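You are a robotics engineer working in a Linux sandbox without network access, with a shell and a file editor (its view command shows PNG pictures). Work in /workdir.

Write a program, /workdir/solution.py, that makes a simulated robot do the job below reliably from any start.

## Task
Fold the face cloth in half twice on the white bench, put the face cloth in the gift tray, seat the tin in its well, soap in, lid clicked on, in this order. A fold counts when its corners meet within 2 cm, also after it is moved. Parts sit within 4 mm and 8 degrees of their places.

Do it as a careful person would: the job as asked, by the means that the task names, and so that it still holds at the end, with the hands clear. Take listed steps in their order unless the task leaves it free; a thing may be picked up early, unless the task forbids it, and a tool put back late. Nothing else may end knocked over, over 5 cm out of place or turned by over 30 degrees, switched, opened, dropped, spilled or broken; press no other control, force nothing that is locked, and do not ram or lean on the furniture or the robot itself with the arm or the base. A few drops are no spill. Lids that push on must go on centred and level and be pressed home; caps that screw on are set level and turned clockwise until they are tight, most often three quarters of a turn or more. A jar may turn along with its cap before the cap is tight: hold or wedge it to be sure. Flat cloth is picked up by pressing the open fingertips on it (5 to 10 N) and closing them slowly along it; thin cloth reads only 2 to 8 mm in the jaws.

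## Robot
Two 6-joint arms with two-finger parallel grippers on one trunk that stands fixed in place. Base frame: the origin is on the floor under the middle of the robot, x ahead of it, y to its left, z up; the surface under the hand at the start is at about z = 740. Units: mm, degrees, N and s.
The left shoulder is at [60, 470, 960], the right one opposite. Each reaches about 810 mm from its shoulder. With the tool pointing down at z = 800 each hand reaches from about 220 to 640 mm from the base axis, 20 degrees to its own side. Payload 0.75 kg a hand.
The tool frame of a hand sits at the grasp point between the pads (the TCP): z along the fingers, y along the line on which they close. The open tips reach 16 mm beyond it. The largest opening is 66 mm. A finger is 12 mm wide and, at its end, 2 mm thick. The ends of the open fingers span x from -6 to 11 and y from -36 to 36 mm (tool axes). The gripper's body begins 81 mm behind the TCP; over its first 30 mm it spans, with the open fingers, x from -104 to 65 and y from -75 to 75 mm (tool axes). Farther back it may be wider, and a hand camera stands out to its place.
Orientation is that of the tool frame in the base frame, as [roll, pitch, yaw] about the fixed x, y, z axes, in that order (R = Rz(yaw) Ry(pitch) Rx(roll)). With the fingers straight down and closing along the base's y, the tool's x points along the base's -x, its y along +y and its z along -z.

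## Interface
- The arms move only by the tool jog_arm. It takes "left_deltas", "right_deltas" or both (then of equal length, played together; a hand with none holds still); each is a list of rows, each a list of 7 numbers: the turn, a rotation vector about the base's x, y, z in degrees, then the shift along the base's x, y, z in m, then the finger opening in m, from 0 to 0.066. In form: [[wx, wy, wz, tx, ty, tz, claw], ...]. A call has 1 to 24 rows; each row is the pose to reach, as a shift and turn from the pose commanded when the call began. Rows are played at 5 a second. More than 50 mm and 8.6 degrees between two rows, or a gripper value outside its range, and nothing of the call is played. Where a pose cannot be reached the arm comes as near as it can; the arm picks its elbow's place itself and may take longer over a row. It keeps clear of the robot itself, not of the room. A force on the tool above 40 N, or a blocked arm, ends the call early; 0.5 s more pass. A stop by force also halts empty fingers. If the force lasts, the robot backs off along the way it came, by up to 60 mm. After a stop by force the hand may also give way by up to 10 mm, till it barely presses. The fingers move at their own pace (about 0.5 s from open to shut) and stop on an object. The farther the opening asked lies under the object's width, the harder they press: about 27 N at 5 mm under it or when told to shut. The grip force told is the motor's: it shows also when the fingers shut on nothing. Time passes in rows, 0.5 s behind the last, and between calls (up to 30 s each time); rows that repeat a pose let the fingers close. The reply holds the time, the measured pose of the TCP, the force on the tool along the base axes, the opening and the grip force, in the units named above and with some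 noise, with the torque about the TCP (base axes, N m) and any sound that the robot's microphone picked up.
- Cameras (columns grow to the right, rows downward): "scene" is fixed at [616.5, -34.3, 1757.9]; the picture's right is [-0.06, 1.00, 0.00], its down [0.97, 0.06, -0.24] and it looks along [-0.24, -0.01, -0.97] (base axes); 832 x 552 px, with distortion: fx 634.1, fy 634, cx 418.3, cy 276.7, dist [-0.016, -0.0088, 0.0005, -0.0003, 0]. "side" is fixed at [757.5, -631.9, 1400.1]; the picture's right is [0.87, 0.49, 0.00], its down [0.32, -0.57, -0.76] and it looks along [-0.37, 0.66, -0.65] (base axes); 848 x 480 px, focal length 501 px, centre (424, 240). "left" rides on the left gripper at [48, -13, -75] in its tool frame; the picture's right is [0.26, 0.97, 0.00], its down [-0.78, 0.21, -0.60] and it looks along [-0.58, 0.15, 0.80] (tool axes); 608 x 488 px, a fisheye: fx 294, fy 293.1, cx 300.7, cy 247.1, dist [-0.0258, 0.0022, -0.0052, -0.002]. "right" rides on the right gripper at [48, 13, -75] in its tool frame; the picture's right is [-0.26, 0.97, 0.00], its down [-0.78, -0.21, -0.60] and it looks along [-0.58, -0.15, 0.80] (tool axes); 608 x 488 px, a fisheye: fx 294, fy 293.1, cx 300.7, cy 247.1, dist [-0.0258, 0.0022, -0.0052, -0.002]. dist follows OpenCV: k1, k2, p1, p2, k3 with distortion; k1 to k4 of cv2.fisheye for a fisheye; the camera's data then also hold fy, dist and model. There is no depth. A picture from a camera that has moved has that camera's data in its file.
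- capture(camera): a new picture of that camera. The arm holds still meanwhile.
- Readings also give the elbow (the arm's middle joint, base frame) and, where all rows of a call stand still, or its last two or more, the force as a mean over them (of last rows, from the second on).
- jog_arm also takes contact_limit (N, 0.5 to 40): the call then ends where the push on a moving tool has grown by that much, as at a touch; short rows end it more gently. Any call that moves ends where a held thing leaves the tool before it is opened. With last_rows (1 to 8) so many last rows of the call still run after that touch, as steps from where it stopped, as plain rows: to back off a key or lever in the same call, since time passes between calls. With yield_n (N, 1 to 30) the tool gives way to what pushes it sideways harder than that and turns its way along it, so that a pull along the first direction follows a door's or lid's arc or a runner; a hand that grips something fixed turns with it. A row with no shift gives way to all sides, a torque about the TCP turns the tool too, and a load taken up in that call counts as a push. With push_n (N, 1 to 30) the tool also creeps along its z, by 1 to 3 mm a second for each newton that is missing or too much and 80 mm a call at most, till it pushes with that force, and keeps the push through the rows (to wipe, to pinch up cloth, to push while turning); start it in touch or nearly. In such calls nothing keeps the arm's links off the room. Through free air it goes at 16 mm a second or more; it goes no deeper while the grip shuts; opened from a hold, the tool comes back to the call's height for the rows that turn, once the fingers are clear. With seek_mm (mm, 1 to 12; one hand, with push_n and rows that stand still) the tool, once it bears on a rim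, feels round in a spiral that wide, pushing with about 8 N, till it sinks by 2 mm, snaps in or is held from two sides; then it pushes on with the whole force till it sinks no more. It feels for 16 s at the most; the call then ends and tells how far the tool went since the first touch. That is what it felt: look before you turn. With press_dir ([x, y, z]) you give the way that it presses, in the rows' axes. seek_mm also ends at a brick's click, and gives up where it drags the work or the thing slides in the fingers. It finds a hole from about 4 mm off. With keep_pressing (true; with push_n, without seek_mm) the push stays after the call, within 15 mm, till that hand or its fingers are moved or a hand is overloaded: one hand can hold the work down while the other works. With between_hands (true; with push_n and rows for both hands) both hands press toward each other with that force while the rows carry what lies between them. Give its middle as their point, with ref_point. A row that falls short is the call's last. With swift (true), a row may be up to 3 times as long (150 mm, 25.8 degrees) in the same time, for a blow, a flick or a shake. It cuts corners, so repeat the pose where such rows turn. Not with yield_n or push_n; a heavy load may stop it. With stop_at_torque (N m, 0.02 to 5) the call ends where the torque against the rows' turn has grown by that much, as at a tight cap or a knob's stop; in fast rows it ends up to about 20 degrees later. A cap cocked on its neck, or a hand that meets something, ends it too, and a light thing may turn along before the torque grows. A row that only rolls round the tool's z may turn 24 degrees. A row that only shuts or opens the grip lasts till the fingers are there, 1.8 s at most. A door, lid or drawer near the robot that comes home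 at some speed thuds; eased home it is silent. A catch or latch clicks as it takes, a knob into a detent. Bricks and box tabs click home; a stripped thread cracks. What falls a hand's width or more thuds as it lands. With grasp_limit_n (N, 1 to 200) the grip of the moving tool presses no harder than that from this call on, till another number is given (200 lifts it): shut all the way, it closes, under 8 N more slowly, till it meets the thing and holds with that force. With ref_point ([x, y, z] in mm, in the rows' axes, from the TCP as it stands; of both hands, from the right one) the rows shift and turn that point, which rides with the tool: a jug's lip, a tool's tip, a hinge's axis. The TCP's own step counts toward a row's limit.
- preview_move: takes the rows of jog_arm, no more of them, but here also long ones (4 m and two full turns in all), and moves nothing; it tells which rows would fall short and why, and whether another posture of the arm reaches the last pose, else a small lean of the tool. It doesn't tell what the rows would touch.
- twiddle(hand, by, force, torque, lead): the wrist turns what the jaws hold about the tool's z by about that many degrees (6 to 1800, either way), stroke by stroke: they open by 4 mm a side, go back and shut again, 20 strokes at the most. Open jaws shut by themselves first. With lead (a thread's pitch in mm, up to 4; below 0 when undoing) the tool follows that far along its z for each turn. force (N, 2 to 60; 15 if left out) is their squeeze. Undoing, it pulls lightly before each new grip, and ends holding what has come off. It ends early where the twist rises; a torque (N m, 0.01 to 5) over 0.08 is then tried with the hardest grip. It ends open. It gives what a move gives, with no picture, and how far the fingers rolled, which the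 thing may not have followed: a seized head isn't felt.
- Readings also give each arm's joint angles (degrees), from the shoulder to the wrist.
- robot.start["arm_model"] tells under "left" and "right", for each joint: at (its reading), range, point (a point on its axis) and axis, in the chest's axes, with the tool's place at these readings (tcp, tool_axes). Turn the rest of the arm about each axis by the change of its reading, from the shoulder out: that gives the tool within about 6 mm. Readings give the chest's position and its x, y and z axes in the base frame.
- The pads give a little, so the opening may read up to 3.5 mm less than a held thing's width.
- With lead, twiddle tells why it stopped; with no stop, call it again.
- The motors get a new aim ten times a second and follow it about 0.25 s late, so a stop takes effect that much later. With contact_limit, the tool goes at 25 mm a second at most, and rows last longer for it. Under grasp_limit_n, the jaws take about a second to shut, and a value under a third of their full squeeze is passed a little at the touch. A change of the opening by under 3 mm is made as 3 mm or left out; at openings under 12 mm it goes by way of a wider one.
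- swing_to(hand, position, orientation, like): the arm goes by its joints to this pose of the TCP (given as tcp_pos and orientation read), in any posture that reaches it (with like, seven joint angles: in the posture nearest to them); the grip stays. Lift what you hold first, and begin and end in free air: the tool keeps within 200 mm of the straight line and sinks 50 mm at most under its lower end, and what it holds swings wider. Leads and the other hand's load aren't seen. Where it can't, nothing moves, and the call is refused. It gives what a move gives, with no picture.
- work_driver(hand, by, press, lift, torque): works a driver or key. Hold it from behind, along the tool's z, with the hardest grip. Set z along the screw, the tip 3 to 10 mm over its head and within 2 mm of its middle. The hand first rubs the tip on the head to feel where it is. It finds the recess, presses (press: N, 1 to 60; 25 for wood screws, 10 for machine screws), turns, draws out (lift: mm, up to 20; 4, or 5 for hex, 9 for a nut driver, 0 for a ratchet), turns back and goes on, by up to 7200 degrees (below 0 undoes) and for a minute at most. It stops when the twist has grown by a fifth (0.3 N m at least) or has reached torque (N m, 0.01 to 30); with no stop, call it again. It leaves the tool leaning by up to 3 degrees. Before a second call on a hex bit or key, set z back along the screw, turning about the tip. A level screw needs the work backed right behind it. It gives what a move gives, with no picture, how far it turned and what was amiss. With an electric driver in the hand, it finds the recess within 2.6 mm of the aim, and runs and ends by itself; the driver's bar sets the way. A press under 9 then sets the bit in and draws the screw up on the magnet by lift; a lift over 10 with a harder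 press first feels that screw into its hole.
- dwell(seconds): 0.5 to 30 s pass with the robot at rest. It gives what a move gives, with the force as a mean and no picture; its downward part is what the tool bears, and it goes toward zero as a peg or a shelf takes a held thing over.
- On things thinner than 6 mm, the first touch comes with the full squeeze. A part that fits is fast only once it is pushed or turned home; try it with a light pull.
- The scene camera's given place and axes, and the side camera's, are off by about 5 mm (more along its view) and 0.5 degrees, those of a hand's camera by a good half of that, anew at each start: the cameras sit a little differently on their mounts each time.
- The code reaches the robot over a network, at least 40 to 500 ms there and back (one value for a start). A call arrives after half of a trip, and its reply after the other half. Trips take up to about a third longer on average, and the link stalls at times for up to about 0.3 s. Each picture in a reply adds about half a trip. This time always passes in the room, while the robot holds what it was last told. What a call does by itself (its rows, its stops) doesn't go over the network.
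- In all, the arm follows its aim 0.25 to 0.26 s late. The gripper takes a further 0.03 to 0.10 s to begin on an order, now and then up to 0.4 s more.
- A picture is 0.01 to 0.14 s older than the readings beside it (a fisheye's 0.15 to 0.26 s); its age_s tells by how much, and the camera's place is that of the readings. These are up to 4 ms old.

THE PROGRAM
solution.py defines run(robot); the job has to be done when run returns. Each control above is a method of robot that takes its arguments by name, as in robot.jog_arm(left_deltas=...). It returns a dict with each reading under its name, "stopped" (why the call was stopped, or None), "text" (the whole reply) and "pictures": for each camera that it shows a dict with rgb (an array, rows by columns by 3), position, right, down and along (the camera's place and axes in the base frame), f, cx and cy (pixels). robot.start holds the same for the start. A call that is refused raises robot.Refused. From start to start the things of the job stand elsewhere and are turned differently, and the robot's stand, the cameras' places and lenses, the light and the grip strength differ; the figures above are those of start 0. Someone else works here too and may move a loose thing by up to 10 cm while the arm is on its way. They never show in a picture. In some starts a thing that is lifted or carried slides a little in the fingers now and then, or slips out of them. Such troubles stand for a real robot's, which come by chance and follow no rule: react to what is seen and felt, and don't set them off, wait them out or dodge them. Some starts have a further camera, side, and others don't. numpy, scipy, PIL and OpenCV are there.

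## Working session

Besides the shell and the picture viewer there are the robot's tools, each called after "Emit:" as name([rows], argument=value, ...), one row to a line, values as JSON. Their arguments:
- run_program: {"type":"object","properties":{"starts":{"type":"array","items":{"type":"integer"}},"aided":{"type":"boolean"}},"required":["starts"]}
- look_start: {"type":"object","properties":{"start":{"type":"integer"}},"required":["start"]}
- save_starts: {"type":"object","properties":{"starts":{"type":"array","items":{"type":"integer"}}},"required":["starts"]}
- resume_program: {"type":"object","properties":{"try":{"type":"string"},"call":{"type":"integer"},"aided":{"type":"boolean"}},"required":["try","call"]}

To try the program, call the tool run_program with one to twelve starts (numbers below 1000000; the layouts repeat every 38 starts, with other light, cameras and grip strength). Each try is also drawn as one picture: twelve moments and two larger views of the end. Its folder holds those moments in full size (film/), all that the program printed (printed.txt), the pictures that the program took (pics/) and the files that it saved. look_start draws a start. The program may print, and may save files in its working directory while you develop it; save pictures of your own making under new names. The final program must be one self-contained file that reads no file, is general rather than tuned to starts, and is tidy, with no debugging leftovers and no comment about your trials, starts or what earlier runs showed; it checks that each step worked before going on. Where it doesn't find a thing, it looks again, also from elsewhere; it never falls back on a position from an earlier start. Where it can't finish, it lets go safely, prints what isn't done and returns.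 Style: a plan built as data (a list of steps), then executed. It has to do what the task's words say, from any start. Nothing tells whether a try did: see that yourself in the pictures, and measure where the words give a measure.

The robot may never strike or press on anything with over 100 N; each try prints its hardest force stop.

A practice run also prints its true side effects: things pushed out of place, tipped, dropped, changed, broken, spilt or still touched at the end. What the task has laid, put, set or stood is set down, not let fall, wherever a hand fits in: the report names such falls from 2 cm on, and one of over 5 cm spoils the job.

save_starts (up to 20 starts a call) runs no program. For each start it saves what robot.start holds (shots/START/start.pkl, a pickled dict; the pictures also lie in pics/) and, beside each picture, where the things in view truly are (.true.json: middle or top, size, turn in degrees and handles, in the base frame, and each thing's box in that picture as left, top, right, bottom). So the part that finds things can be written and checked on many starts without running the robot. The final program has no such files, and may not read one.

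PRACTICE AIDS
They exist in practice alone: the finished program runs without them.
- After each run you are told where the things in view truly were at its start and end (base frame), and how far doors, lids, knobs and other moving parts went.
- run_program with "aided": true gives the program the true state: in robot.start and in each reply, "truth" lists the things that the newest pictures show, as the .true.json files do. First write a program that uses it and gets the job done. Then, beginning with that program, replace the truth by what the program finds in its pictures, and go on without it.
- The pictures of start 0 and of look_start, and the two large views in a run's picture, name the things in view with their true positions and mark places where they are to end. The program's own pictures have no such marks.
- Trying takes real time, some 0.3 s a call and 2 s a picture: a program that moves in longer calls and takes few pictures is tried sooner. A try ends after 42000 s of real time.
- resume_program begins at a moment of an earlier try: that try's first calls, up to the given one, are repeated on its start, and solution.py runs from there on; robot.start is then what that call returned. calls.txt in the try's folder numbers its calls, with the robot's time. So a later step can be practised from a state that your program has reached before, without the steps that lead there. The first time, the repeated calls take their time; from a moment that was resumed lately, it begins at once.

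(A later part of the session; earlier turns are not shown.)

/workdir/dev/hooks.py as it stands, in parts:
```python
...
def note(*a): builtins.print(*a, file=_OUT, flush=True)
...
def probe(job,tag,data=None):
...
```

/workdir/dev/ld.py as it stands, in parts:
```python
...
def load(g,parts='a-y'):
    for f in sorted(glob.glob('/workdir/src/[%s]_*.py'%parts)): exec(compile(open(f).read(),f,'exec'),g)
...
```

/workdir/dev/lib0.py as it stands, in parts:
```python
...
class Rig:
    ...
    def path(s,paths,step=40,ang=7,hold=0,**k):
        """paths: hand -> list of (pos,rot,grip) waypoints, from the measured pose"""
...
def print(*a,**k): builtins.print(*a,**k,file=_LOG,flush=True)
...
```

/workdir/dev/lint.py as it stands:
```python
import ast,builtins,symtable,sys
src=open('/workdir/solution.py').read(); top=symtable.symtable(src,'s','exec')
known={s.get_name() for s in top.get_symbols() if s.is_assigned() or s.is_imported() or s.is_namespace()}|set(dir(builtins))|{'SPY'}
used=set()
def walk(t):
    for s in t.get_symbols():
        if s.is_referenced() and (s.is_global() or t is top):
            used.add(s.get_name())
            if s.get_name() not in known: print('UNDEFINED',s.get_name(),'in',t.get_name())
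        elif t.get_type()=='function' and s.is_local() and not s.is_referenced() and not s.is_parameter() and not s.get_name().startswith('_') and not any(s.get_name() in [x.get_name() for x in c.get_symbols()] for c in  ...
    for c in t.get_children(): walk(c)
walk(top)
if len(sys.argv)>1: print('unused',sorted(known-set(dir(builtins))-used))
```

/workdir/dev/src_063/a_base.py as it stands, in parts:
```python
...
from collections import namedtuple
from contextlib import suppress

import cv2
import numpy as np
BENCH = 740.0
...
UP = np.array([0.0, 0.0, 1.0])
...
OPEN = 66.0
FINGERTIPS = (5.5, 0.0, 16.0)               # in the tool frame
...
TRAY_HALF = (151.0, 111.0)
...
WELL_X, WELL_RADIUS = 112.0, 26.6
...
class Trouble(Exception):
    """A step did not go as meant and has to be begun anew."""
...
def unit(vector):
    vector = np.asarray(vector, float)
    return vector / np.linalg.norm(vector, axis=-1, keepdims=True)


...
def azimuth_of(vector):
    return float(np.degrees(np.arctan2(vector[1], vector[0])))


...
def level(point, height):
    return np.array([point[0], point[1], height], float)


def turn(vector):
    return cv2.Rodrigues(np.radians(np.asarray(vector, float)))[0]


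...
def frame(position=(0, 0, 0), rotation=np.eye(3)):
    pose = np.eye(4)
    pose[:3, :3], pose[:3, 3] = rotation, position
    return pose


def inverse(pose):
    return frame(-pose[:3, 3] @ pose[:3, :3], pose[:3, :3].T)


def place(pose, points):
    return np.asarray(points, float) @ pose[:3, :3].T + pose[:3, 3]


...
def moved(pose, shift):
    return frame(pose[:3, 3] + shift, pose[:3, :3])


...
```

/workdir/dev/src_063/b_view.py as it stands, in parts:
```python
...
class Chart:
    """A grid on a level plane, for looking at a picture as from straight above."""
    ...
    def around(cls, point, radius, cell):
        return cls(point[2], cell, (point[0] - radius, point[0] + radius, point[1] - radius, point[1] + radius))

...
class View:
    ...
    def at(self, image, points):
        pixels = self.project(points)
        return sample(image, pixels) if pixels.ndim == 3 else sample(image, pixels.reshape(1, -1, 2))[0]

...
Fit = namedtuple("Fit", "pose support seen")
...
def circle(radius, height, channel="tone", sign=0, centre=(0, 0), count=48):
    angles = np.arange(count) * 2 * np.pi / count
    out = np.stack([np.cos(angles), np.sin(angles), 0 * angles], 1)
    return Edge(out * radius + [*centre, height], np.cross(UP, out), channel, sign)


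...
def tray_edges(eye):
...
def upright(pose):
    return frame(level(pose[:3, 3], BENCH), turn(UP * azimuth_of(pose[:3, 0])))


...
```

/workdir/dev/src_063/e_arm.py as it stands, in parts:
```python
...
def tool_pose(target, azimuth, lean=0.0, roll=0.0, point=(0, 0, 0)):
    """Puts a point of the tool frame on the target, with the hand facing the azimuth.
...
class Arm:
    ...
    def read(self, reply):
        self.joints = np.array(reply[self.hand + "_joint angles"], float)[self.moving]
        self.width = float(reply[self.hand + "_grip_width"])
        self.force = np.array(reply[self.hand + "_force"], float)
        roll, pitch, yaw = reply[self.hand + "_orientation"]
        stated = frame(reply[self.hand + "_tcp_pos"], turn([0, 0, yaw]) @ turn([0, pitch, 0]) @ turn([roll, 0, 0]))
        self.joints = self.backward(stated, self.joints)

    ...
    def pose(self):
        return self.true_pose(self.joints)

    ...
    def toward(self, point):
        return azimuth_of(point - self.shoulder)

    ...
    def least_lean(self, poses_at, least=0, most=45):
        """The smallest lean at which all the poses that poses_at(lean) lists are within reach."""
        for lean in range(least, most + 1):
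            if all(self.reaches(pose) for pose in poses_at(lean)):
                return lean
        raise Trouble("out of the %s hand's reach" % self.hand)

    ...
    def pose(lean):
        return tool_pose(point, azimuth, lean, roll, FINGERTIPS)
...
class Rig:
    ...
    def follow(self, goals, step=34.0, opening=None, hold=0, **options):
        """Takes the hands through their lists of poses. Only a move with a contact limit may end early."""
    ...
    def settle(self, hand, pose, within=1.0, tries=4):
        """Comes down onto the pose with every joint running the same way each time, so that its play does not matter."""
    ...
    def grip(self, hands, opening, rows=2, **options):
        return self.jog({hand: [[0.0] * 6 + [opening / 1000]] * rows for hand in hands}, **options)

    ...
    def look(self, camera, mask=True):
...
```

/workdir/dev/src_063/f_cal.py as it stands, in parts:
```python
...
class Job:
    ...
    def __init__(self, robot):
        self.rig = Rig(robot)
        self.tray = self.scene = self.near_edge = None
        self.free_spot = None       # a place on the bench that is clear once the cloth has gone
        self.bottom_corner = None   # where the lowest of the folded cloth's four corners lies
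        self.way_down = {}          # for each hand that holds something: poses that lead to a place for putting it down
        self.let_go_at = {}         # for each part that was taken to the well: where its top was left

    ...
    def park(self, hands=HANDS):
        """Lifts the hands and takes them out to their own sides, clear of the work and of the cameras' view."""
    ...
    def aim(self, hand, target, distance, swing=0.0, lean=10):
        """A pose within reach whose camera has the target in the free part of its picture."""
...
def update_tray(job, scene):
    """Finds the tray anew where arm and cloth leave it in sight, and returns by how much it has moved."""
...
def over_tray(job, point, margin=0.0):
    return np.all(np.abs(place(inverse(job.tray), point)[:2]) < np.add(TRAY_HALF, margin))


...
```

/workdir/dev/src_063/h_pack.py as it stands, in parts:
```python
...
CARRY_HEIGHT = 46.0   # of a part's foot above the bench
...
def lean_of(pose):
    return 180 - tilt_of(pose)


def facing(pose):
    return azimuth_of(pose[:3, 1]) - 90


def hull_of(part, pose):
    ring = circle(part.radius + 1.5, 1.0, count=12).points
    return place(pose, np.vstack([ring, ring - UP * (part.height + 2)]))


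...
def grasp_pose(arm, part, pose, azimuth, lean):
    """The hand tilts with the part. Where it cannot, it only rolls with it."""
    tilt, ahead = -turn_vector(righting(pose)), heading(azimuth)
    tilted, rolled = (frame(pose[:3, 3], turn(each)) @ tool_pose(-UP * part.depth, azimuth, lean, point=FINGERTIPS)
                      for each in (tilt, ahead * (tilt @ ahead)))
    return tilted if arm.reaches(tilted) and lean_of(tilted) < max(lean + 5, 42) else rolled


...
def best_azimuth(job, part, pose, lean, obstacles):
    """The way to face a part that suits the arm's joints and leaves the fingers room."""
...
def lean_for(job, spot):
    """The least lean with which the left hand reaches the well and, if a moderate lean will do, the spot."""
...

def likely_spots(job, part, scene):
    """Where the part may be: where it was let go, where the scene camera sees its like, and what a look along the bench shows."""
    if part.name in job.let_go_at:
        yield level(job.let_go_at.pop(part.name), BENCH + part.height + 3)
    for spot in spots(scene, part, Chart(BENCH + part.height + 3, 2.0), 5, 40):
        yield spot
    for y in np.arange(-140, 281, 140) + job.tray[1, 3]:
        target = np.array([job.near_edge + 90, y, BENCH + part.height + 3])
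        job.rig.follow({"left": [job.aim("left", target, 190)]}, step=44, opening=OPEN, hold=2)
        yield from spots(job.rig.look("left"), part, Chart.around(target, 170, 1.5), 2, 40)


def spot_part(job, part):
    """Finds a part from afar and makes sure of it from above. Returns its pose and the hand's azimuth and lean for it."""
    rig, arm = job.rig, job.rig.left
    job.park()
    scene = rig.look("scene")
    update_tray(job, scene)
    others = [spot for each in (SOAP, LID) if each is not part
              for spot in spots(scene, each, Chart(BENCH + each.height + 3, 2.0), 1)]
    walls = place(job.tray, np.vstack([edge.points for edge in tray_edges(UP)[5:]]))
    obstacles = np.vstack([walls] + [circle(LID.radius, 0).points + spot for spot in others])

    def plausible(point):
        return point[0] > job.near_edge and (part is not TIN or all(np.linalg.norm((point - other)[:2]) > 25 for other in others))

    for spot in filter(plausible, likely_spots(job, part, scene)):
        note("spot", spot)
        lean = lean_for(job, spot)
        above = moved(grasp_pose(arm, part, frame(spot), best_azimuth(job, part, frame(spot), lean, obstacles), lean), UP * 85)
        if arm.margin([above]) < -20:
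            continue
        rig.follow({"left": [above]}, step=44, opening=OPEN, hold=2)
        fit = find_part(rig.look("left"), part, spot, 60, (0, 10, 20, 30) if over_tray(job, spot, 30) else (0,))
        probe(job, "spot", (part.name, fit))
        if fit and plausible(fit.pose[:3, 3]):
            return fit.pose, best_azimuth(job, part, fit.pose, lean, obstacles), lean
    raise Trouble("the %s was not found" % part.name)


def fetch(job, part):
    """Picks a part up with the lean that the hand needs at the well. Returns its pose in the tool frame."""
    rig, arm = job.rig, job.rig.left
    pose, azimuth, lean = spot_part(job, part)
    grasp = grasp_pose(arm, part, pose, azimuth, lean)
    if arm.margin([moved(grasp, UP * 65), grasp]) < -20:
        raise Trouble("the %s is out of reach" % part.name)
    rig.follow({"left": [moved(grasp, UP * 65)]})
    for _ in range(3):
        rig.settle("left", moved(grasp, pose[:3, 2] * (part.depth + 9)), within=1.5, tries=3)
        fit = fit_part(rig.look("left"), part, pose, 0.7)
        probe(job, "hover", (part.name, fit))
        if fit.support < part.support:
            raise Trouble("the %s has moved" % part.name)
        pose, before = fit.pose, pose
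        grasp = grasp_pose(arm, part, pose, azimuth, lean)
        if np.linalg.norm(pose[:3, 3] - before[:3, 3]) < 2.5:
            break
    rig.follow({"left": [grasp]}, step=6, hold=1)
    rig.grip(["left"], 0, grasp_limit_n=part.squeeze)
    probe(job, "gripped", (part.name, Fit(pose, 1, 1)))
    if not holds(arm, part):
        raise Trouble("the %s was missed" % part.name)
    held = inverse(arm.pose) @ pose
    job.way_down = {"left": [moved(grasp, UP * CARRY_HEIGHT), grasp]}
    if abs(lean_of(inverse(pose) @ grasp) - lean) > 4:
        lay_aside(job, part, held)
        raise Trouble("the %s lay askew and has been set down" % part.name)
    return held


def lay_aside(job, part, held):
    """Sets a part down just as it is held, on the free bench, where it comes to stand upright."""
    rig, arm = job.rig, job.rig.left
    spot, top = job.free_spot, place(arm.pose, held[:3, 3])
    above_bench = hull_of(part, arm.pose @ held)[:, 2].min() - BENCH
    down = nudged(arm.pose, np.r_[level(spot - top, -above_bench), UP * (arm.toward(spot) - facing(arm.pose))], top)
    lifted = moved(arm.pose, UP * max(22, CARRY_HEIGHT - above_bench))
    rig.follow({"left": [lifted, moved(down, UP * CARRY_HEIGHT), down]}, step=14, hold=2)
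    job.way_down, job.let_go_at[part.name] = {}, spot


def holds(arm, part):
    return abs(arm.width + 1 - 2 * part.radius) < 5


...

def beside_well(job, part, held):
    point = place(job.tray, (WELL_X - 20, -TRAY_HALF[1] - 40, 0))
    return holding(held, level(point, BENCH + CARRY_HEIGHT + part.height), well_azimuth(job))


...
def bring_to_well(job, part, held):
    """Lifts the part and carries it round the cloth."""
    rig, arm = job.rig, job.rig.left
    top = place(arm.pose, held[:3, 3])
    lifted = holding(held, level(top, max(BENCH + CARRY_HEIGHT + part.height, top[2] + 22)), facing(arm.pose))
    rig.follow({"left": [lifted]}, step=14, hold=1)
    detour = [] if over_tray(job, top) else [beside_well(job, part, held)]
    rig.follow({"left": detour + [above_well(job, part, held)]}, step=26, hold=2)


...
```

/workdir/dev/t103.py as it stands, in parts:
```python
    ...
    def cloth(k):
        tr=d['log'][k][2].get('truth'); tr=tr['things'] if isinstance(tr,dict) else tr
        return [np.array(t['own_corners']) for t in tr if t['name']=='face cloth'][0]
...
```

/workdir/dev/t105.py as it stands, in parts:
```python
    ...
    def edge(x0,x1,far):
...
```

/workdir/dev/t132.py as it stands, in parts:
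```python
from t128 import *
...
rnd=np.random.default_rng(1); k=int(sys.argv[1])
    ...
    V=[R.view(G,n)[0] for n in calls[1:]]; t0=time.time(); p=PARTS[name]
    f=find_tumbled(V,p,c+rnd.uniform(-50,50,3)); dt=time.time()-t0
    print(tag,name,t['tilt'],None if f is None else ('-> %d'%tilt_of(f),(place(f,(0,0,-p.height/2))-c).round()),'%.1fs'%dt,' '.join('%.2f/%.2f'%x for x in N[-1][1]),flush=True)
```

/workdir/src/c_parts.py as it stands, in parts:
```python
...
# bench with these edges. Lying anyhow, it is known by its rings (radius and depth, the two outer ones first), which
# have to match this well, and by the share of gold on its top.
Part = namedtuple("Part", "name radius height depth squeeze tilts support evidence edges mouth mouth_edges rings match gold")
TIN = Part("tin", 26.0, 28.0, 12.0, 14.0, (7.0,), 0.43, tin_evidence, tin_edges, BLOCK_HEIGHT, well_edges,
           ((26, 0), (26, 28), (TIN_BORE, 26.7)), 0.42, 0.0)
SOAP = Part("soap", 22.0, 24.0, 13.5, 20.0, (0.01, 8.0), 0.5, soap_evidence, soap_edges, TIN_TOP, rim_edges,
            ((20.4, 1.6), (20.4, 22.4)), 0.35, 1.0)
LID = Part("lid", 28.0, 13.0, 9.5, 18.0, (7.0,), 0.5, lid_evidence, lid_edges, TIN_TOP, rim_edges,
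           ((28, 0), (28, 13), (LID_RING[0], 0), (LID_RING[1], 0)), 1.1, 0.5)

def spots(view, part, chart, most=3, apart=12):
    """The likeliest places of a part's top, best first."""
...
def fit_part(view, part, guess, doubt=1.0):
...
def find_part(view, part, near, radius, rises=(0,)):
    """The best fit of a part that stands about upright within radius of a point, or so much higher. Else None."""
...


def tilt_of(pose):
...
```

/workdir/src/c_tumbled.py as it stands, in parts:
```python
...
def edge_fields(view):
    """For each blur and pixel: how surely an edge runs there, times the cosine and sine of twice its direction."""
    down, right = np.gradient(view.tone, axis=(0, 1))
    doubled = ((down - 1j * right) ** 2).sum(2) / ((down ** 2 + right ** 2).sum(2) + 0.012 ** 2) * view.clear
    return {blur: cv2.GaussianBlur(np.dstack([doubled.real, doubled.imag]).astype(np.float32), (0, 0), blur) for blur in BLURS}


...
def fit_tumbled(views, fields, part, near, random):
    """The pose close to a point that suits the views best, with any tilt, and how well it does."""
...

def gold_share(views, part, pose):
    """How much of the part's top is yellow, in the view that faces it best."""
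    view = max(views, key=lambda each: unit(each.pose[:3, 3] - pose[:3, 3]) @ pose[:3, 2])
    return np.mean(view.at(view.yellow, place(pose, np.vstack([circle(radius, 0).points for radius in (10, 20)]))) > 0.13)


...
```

View /workdir/dev/img/a.png

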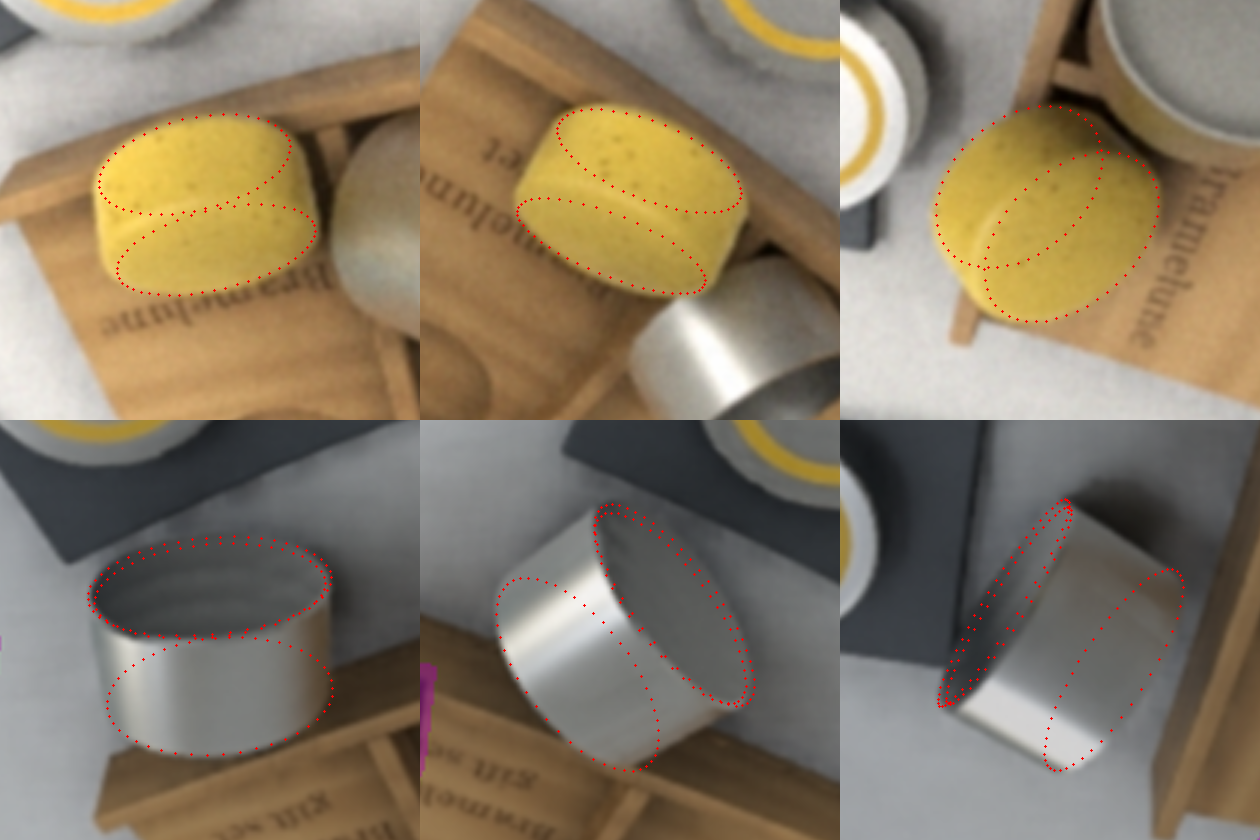

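```bash
cd /workdir && python3 - <<'E'
import re
p='src/c_tumbled.py'; s=open(p).read()
old=s[s.index("def gold_share"):]
new='''def has_its_colour(views, part, pose):
    view = max(views, key=lambda each: unit(each.pose[:3, 3] - pose[:3, 3]) @ pose[:3, 2])
    top = place(pose, np.vstack([circle(radius, 0).points for radius in (10, 20)]))
    return part.gold[0] <= np.mean(view.at(view.yellow, top) > 0.13) <= part.gold[1]


def find_tumbled(views, part, near):
    """The fit of a part that lies anyhow within some 70 mm of a point, from views from several sides. Else None."""
    fields, random = [edge_fields(view) for view in views], np.random.default_rng(0)
    best, guesses = None, Chart.around(level(near, BENCH + 28), 70, 24).points.reshape(-1, 3) + (10, 10, 0)
    for _ in range(2):
        fits = [fit_tumbled(views, fields, part, guess, random) for guess in guesses] + [best] * bool(best)
        best = max((fit for fit in fits if has_its_colour(views, part, fit.pose)), key=lambda fit: fit.support, default=None)
        guesses = [middle_of(part, best.pose)] * 6 if best else []
    note("tumbled", best and (best.support, tilt_of(best.pose)))
    return best if best and best.support > part.match else None
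'''
open(p,'w').write(s.replace(old,new))
p='src/c_parts.py'; s=open(p).read()
s=s.replace("26.7)), 0.42, 0.0)","26.7)), 0.42, (0.0, 0.06))").replace("0.35, 1.0)","0.35, (0.65, 1.0))").replace("1.1, 0.5)","1.1, (0.4, 0.6))")
s=s.replace("and by the share of gold on its top.","and by the least and greatest share of gold on its top.")
s+='''

def middle_of(part, pose):
    return place(pose, -UP * part.height / 2)
'''
open(p,'w').write(s)
E
cd dev; sed -i "s/f=find_tumbled(V,p,c+rnd.uniform(-50,50,3));/f=find_tumbled(V,p,c+rnd.uniform(-60,60,3)); f=f and f.pose;/; s/' '.join('%.2f\/%.2f'%x for x in N\[-1\]\[1\])/N[-1][1] and '%.2f'%N[-1][1][0]/" t132.py; sed -i 's/0.012 \*\* 2/0.008 ** 2/' ../src/c_tumbled.py
(python3 t132.py 0 > /tmp/o0 & python3 t132.py 1 > /tmp/o1; wait; sort -k2,2 /tmp/o0 /tmp/o1 | sed 's/array//' | grep -v lid); ls m*.py; head -40 mock.py
```

```text
2546.2 soap 94 ('-> 87', ([1., 1., 0.])) 4.0s 0.49
2552.2 soap 10 ('-> 5', ([ 0., -1., -1.])) 3.9s 0.60
2555.1 soap 29 ('-> 23', ([-1.,  0., -0.])) 3.9s 0.59
2558.5 soap 10 ('-> 5', ([-1.,  0.,  1.])) 4.1s 0.63
2568.5 soap 40 ('-> 37', ([-0., -2., -2.])) 3.9s 0.49
2571.1 soap 94 ('-> 92', ([-1., -0.,  1.])) 4.0s 0.55
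2574.7 soap 94 ('-> 60', ([ 46.,  64., -18.])) 4.0s 0.45
2577.6 soap 15 ('-> 10', ([-1.,  0., -1.])) 3.9s 0.53
2546.0 tin 50 ('-> 49', ([-0., -1.,  1.])) 5.9s 0.65
2546.1 tin 10 ('-> 9', ([ 0., -0.,  1.])) 6.0s 0.68
2549.1 tin 11 ('-> 9', ([-1.,  2.,  2.])) 5.8s 0.75
2549.2 tin 54 ('-> 52', ([-0.,  1., -2.])) 5.8s 0.56
2552.1 tin 38 ('-> 39', ([ 0., -1.,  0.])) 6.0s 0.60
2555.0 tin 32 ('-> 33', ([-0.,  2.,  0.])) 5.9s 0.60
2558.0 tin 10 ('-> 8', ([1., 0., 0.])) 6.0s 0.64
2558.1 tin 38 ('-> 39', ([-1., -0.,  0.])) 5.9s 0.66
2558.4 tin 16 ('-> 16', ([ 0., -0.,  1.])) 6.1s 0.71
2558.6 tin 12 ('-> 10', ([-0.,  0.,  1.])) 6.2s 0.71
2564.2 tin 14 ('-> 15', ([ 0.,  4., -0.])) 6.0s 0.63
2568.1 tin 28 ('-> 30', ([-1., -1., -0.])) 6.0s 0.60
2568.3 tin 39 ('-> 40', ([ 0., -1., -0.])) 5.7s 0.55
2571.0 tin 35 ('-> 35', ([-0.,  1.,  0.])) 5.9s 0.59
2574.0 tin 21 ('-> 21', ([ 1.,  3., -1.])) 5.8s 0.67
2574.1 tin 57 ('-> 56', ([-1.,  1., -2.])) 6.0s 0.67
2574.2 tin 11 ('-> 10', ([ 0.,  2., -0.])) 6.1s 0.66
2577.4 tin 90 ('-> 90', ([ 1., -1., -1.])) 6.0s 0.49
2580.0 tin 180 ('-> 178', ([ 1., -2., -2.])) 6.0s 0.50
2580.4 tin 180 ('-> 179', ([ 1.,  0., -2.])) 5.8s 0.61
m10.py
m11.py
m12.py
m13.py
m14.py
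m4.py
m5.py
m6.py
m7.py
m8.py
m9.py
mkstate.py
mock.py
mont.py
"""Kinematic stand-in: follows commands exactly; pictures are those of the start."""
import pickle, numpy as np, copy
class Refused(Exception): pass
class Mock:
    Refused=Refused; least=5
    def __init__(s,G,n):
        s.G=G; s.start=pickle.load(open('/workdir/shots/%d/start.pkl'%n,'rb')); s.arms={h:G['Arm'](h,s.start) for h in G['HANDS']}
        s.state=dict(s.start); s.time=0; s.worst=[]; s.calls=0
    def jog_arm(s,**k):
        G=s.G; s.calls+=1
        for h,a in s.arms.items():
            rows=k.get(h+'_deltas')
            if rows is None: continue
            assert 1<=len(rows)<=24
            p0=a.forward(a.joints)[0]; last=p0
            for r in rows:
                p=G['nudged'](p0,np.r_[np.array(r[3:6])*1000,r[:3]]); g=G['step_between'](last,p); last=p
                if np.linalg.norm(g[:3])>50 or np.linalg.norm(g[3:])>8.6 or not 0<=r[6]<=0.066: raise Refused('row too long')
                a.joints=a.backward(p,a.joints); e=np.linalg.norm(G['step_between'](a.forward(a.joints)[0],p))
                out=np.maximum(a.limits[:,0]-a.joints,a.joints-a.limits[:,1])
                if e>1 or out.max()>-2 or abs(a.joints[4])<14: s.worst.append((s.calls,h,round(e),int(out.argmax()),round(out.max()),round(a.joints[4]),p[:3,3].round().tolist()))
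            p=a.forward(a.joints)[0]; R=p[:3,:3]; q=np.zeros(7); q[a.moving]=a.joints
            s.state.update({h+'_joint angles':q,h+'_tcp_pos':p[:3,3],h+'_grip_width':max(rows[-1][6]*1000,s.least),h+'_force':[0,0,10.],
              h+'_orientation':np.degrees([np.arctan2(R[2,1],R[2,2]),-np.arcsin(R[2,0]),np.arctan2(R[1,0],R[0,0])])})
            n=len(rows)
        s.time+=n/5+.5; return {**s.state,'time':s.time,'stopped':None,'pictures':{},'text':''}
    def capture(s,camera):
        G=s.G; pic=dict(s.start['pictures'][camera])
        if camera in s.arms:
            a=s.arms[camera]; p=a.forward(a.joints)[0]@a.stated_mount; pic.update(position=p[:3,3],right=p[:3,0],down=p[:3,1],along=p[:3,2])
        return {'pictures':{camera:pic},'stopped':None}
```

```bash
cd /workdir && python3 - <<'E'
p='src/c_tumbled.py'; s=open(p).read()
s=s.replace("for radius in (10, 20)]","for radius in (5, 12, 20)]")
open(p,'w').write(s)
p='src/c_parts.py'; s=open(p).read()
s=s.replace("0.42, (0.0, 0.06))","0.44, (0.0, 0.04))").replace("0.35, (0.65, 1.0))","0.38, (0.75, 1.0))").replace("1.1, (0.4, 0.6))","1.1, (0.26, 0.42))")
open(p,'w').write(s)
p='src/h_pack.py'; s=open(p).read()
old=s[s.index("def likely_spots"):s.index("def fetch(")]
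new='''def likely_spots(job, part, scene):
    """Where the part may be: where the scene camera sees its like, and what a look along the bench shows."""
    yield from spots(scene, part, Chart(BENCH + part.height + 3, 2.0), 5, 40)
    for y in np.arange(-140, 281, 140) + job.tray[1, 3]:
        target = np.array([job.near_edge + 90, y, BENCH + part.height + 3])
        job.rig.follow({"left": [job.aim("left", target, 190)]}, step=44, opening=OPEN, hold=2)
        yield from spots(job.rig.look("left"), part, Chart.around(target, 170, 1.5), 2, 40)


def look_all_round(job, part, spot):
    """Looks from three sides for a part that may have tumbled. Returns its fit, or None."""
    rig, views = job.rig, []
    for swing in (55, 0, -55):
        with suppress(Trouble):
            pose = job.aim("left", spot, 125, swing, 12)
            if rig.left.margin([pose]) > -20:
                rig.follow({"left": [pose]}, step=44, opening=OPEN, hold=2)
                views.append(rig.look("left"))
    return find_tumbled(views, part, spot) if len(views) > 1 else None


def spot_part(job, part):
    """Finds a part from afar and makes sure of it from above. Returns its pose and the hand's azimuth and lean for it."""
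    rig, arm = job.rig, job.rig.left
    job.park()
    scene = rig.look("scene")
    update_tray(job, scene)
    others = [spot for each in (SOAP, LID) if each is not part
              for spot in spots(scene, each, Chart(BENCH + each.height + 3, 2.0), 1)]
    walls = place(job.tray, np.vstack([edge.points for edge in tray_edges(UP)[5:]]))
    obstacles = np.vstack([walls] + [circle(LID.radius, 0).points + spot for spot in others])
    last_seen = [level(job.last_seen[part.name], BENCH + part.height + 3)] if part.name in job.last_seen else []

    def plausible(point):
        return point[0] > job.near_edge and (part is not TIN or all(np.linalg.norm((point - other)[:2]) > 25 for other in others))

    for spot in chain(last_seen, filter(plausible, likely_spots(job, part, scene))):
        note("spot", spot)
        lean = lean_for(job, spot)
        above = moved(grasp_pose(arm, part, frame(spot), best_azimuth(job, part, frame(spot), lean, obstacles), lean), UP * 85)
        if arm.margin([above]) < -20:
            continue
        rig.follow({"left": [above]}, step=44, opening=OPEN, hold=2)
        fit = find_part(rig.look("left"), part, spot, 60, (0, 10, 20, 30) if over_tray(job, spot, 30) else (0,))
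        fit = fit if fit and plausible(fit.pose[:3, 3]) else None
        probe(job, "spot", (part.name, fit))
        if last_seen or not fit:
            fit = look_all_round(job, part, spot) or fit
            probe(job, "spot", (part.name, fit))
        if fit:
            job.last_seen[part.name], lean = fit.pose[:3, 3], lean_for(job, fit.pose[:3, 3])
            return fit.pose, best_azimuth(job, part, fit.pose, lean, obstacles), lean
    raise Trouble("the %s was not found" % part.name)


'''
s=s.replace(old,new)
old=s[s.index("def fetch("):s.index("def holds(")]
new='''def fetch(job, part):
    """Picks a part up with the lean that the hand needs at the well. Returns its pose in the tool frame."""
    rig, arm = job.rig, job.rig.left
    pose, azimuth, lean = spot_part(job, part)
    if tilt_of(pose) > 19:
        stand_up(job, part, pose)
        raise Trouble("the %s had tumbled and has been set down" % part.name)
    grasp = grasp_pose(arm, part, pose, azimuth, lean)
    if arm.margin([moved(grasp, UP * 65), grasp]) < -20:
        raise Trouble("the %s is out of reach" % part.name)
    rig.follow({"left": [moved(grasp, UP * 65)]})
    for _ in range(3):
        rig.settle("left", moved(grasp, pose[:3, 2] * (part.depth + 9)), within=1.5, tries=3)
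        fit = fit_part(rig.look("left"), part, pose, 0.7)
        probe(job, "hover", (part.name, fit))
        if fit.support < part.support:
            raise Trouble("the %s has moved" % part.name)
        pose, before = fit.pose, pose
        grasp = grasp_pose(arm, part, pose, azimuth, lean)
        if np.linalg.norm(pose[:3, 3] - before[:3, 3]) < 2.5:
            break
    held = take(job, part, pose, grasp)
    if abs(lean_of(inverse(pose) @ grasp) - lean) > 4:
        lay_aside(job, part, held)
        raise Trouble("the %s lay askew and has been set down" % part.name)
    return held


def take(job, part, pose, grasp):
    rig, arm = job.rig, job.rig.left
    rig.follow({"left": [grasp]}, step=6, hold=1)
    rig.grip(["left"], 0, grasp_limit_n=part.squeeze)
    probe(job, "gripped", (part.name, Fit(pose, 1, 1)))
    if not holds(arm, part):
        raise Trouble("the %s was missed" % part.name)
    job.way_down = {"left": [moved(grasp, UP * CARRY_HEIGHT), grasp]}
    return inverse(arm.pose) @ pose


def stand_up(job, part, pose):
    """Takes a part that leans or lies by its level diameter, and sets it down as nearly upright as the wrist allows."""
    arm, middle, tilt = job.rig.left, middle_of(part, pose), tilt_of(pose)
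    falling = azimuth_of(pose[:3, 2]) if tilt < 165 else arm.toward(middle)
    least = arm.least_lean(lambda lean: [tool_pose(job.free_spot + UP * 70, arm.toward(job.free_spot), lean, point=FINGERTIPS)], -15)
    choices = []
    for way, lean in product((1, -1), range(-25, 41, 5)):
        grasp = tool_pose(middle, falling + 90 * (1 - way), lean, point=np.subtract(FINGERTIPS, (0, 0, 6)))
        pitch = np.clip(lean + way * tilt, least + 2, 42) - lean
        margin = arm.margin([moved(grasp, UP * 85), grasp])
        choices.append((min(margin, 10) * 3 - max(tilt - way * pitch, 15) - abs(lean - 10) / 4, margin, grasp, pitch))
    _, margin, grasp, pitch = max(choices, key=lambda choice: choice[0])
    note("stand up", tilt, margin, lean_of(grasp), pitch)
    if margin < -20:
        raise Trouble("the %s is out of reach" % part.name)
    job.rig.follow({"left": [moved(grasp, UP * 85)]})
    job.rig.settle("left", moved(grasp, UP * 36), within=1.5, tries=3)
    lay_aside(job, part, take(job, part, pose, grasp), pitch)


def lay_aside(job, part, held, pitch=0.0):
    """Sets a part down on the free bench, where it comes to stand upright. On the way the hand leans so much farther."""
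    rig, arm = job.rig, job.rig.left
    rotation = turn(UP * (arm.toward(job.free_spot) - facing(arm.pose))) @ arm.pose[:3, :3] @ turn([0, pitch, 0])
    down = frame(job.free_spot - rotation @ middle_of(part, held), rotation)
    down = moved(down, UP * (BENCH - hull_of(part, down @ held)[:, 2].min()))
    lifted = moved(arm.pose, UP * max(22, BENCH + CARRY_HEIGHT - hull_of(part, arm.pose @ held)[:, 2].min()))
    try:
        rig.follow({"left": [lifted, moved(down, UP * CARRY_HEIGHT), down]}, step=14, hold=2)
    finally:
        job.last_seen[part.name] = place(arm.pose, held[:3, 3])
    job.way_down = {}


'''
s=s.replace(old,new)
s=s.replace('''def beside_well(job, part, held):
    point = place(job.tray, (WELL_X - 20, -TRAY_HALF[1] - 40, 0))
''','''def beside_tray(job, part, held, along=WELL_X - 20):
    point = place(job.tray, (min(along, WELL_X - 20), -TRAY_HALF[1] - 37, 0))
''')
s=s.replace('''"""Lifts the part and carries it round the cloth."""''','''"""Lifts the part and carries it along the tray's near wall, between the cloth and the other parts."""''')
s=s.replace("detour = [] if over_tray(job, top) else [beside_well(job, part, held)]","along = place(inverse(job.tray), top)[0] + 25\n    detour = [] if over_tray(job, top) else [beside_tray(job, part, held, along), beside_tray(job, part, held)]")
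s=s.replace("beside_well","beside_tray").replace("let_go_at","last_seen")
open(p,'w').write(s)
p='src/f_cal.py'; s=open(p).read()
s=s.replace("self.let_go_at = {}         # for each part that was taken to the well: where its top was left","self.last_seen = {}         # for each part that has been sought: where its top was last seen or held")
open(p,'w').write(s)
p='src/a_base.py'; s=open(p).read()
s=s.replace("from contextlib import suppress\n","from contextlib import suppress\nfrom itertools import chain, product\n")
open(p,'w').write(s)
E
grep -n "chain\b" src/*.py | head; grep -n let_go_at src/*.py; cat dev/m9.py; python3 - <<'E'
import sys; sys.path.insert(0,'/workdir/dev')
from ld import *
G={}; load(G); globals().update({k:v for k,v in G.items() if k[0]!='_'})
a=tool_pose(np.zeros(3),30,10); b=tool_pose(np.zeros(3),30,25); print(np.abs(a[:3,:3]@turn([0,15,0])-b[:3,:3]).max(), np.abs(a[:3,:3]@turn([0,-15,0])-b[:3,:3]).max(), a[:3,2], b[:3,2])
E
```

```text
src/a_base.py:9:from itertools import chain, product
src/e_arm.py:57:        chain, axes, points = np.eye(4), [], []
src/e_arm.py:59:            axes.append(chain[:3, :3] @ axis)
src/e_arm.py:60:            points.append(place(chain, point))
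src/e_arm.py:62:            chain = chain @ frame(point - rotation @ point, rotation)
src/e_arm.py:63:        pose = chain @ self.rest_pose
src/h_pack.py:109:    for spot in chain(last_seen, filter(plausible, likely_spots(job, part, scene))):
import sys,json,traceback,time; sys.path.insert(0,'/workdir/dev'); from mock import *
from ld import truth
import os; os.chdir('/tmp')
G={}; exec(open('/workdir/solution.py').read(),G); globals().update({k:v for k,v in G.items() if k[0]!='_'})
G['probe']=G['note']=lambda *a,**k:None
for n in map(int,sys.argv[1:]) if sys.argv[1:] else range(38):
    m=Mock(G,n); job=Job(m); t=truth(n); t0=time.time()
    try:
        job.tray=frame(level(t['gift tray']['centre'],740),turn(UP*t['gift tray']['yaw']))
        def true(part):
            x=t[{'tin':'soap tin','soap':'round soap','lid':'soap tin lid'}[part.name]]
            return frame(x['centre'],turn([0,-x['tilt'],0]))@frame(UP*part.height/2)
        G['spots']=lambda v,p,c,k,a:[level(true(p)[:3,3],c.origin[2])]
        G['find_part']=lambda v,p,near,r:Fit(true(p),1,1); G['fit_part']=lambda v,p,g,s:Fit(g,1,1)
        G['sight_mouth']=lambda j,v,p:well_point(j,p.mouth); G['seated']=lambda j,p:(view_well(j),frame(well_point(j,35)))[1]; G['fit_shape']=lambda v,s,g,*a:Fit(g,1,1); G['update_tray']=G['print']=lambda *a,**k:None
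        jog=m.jog_arm; out=[]
        def jog2(**k):
            r=jog(**k)
            if 'left_deltas' in k and k['left_deltas'][-1][6]==0: r['left_grip_width']=2*cur.radius
            if 'grasp_limit_n' in k: a=job.rig.left; out.append('%s az%d l%d q4 %d q5 %d'%(cur.name,azimuth_of(a.pose[:3,1])-90,lean_of(a.pose),a.joints[3],a.joints[4]))
            return r
        m.jog_arm=jog2
        for cur,f in((TIN,seat_tin),(SOAP,add_soap),(LID,close_tin)): f(job)
        print(n,out,'t%d'%m.time,m.calls,'%.0fs'%(time.time()-t0),len(m.worst),m.worst[:1] or '')
    except Exception: print('\n',n,[l.strip()[17:60] for l in traceback.format_exc().split("\n") if "line" in l][1:4],traceback.format_exc().split('\n')[-2])
0.5097740044883576 1.1102230246251565e-16 [ 0.15  0.09 -0.98] [ 0.37  0.21 -0.91]
```

```bash
cd /workdir; ls; ls src; wc -l src/*; cat dev/build.sh
```

```text
__pycache__
dev
pics
runs
shots
solution.py
src
start0
a_base.py
b_view.py
c_parts.py
c_tumbled.py
d_cloth.py
e_arm.py
f_cal.py
g_fold.py
h_pack.py
y_plan.py
  116 src/a_base.py
  275 src/b_view.py
  134 src/c_parts.py
   64 src/c_tumbled.py
   85 src/d_cloth.py
  259 src/e_arm.py
  160 src/f_cal.py
  325 src/g_fold.py
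  417 src/h_pack.py
   50 src/y_plan.py
 1885 total
#!/bin/bash
# build.sh [experiment]  -> solution.py
cd /workdir
if [ -n "$1" ]; then cat src/[a-y]_*.py dev/hooks.py dev/$1.py > solution.py; else cat src/[a-y]_*.py | grep -vE '^\s*(probe|note)\(' > solution.py; fi
python3 -m py_compile solution.py && python3 dev/lint.py && wc -l solution.py
```

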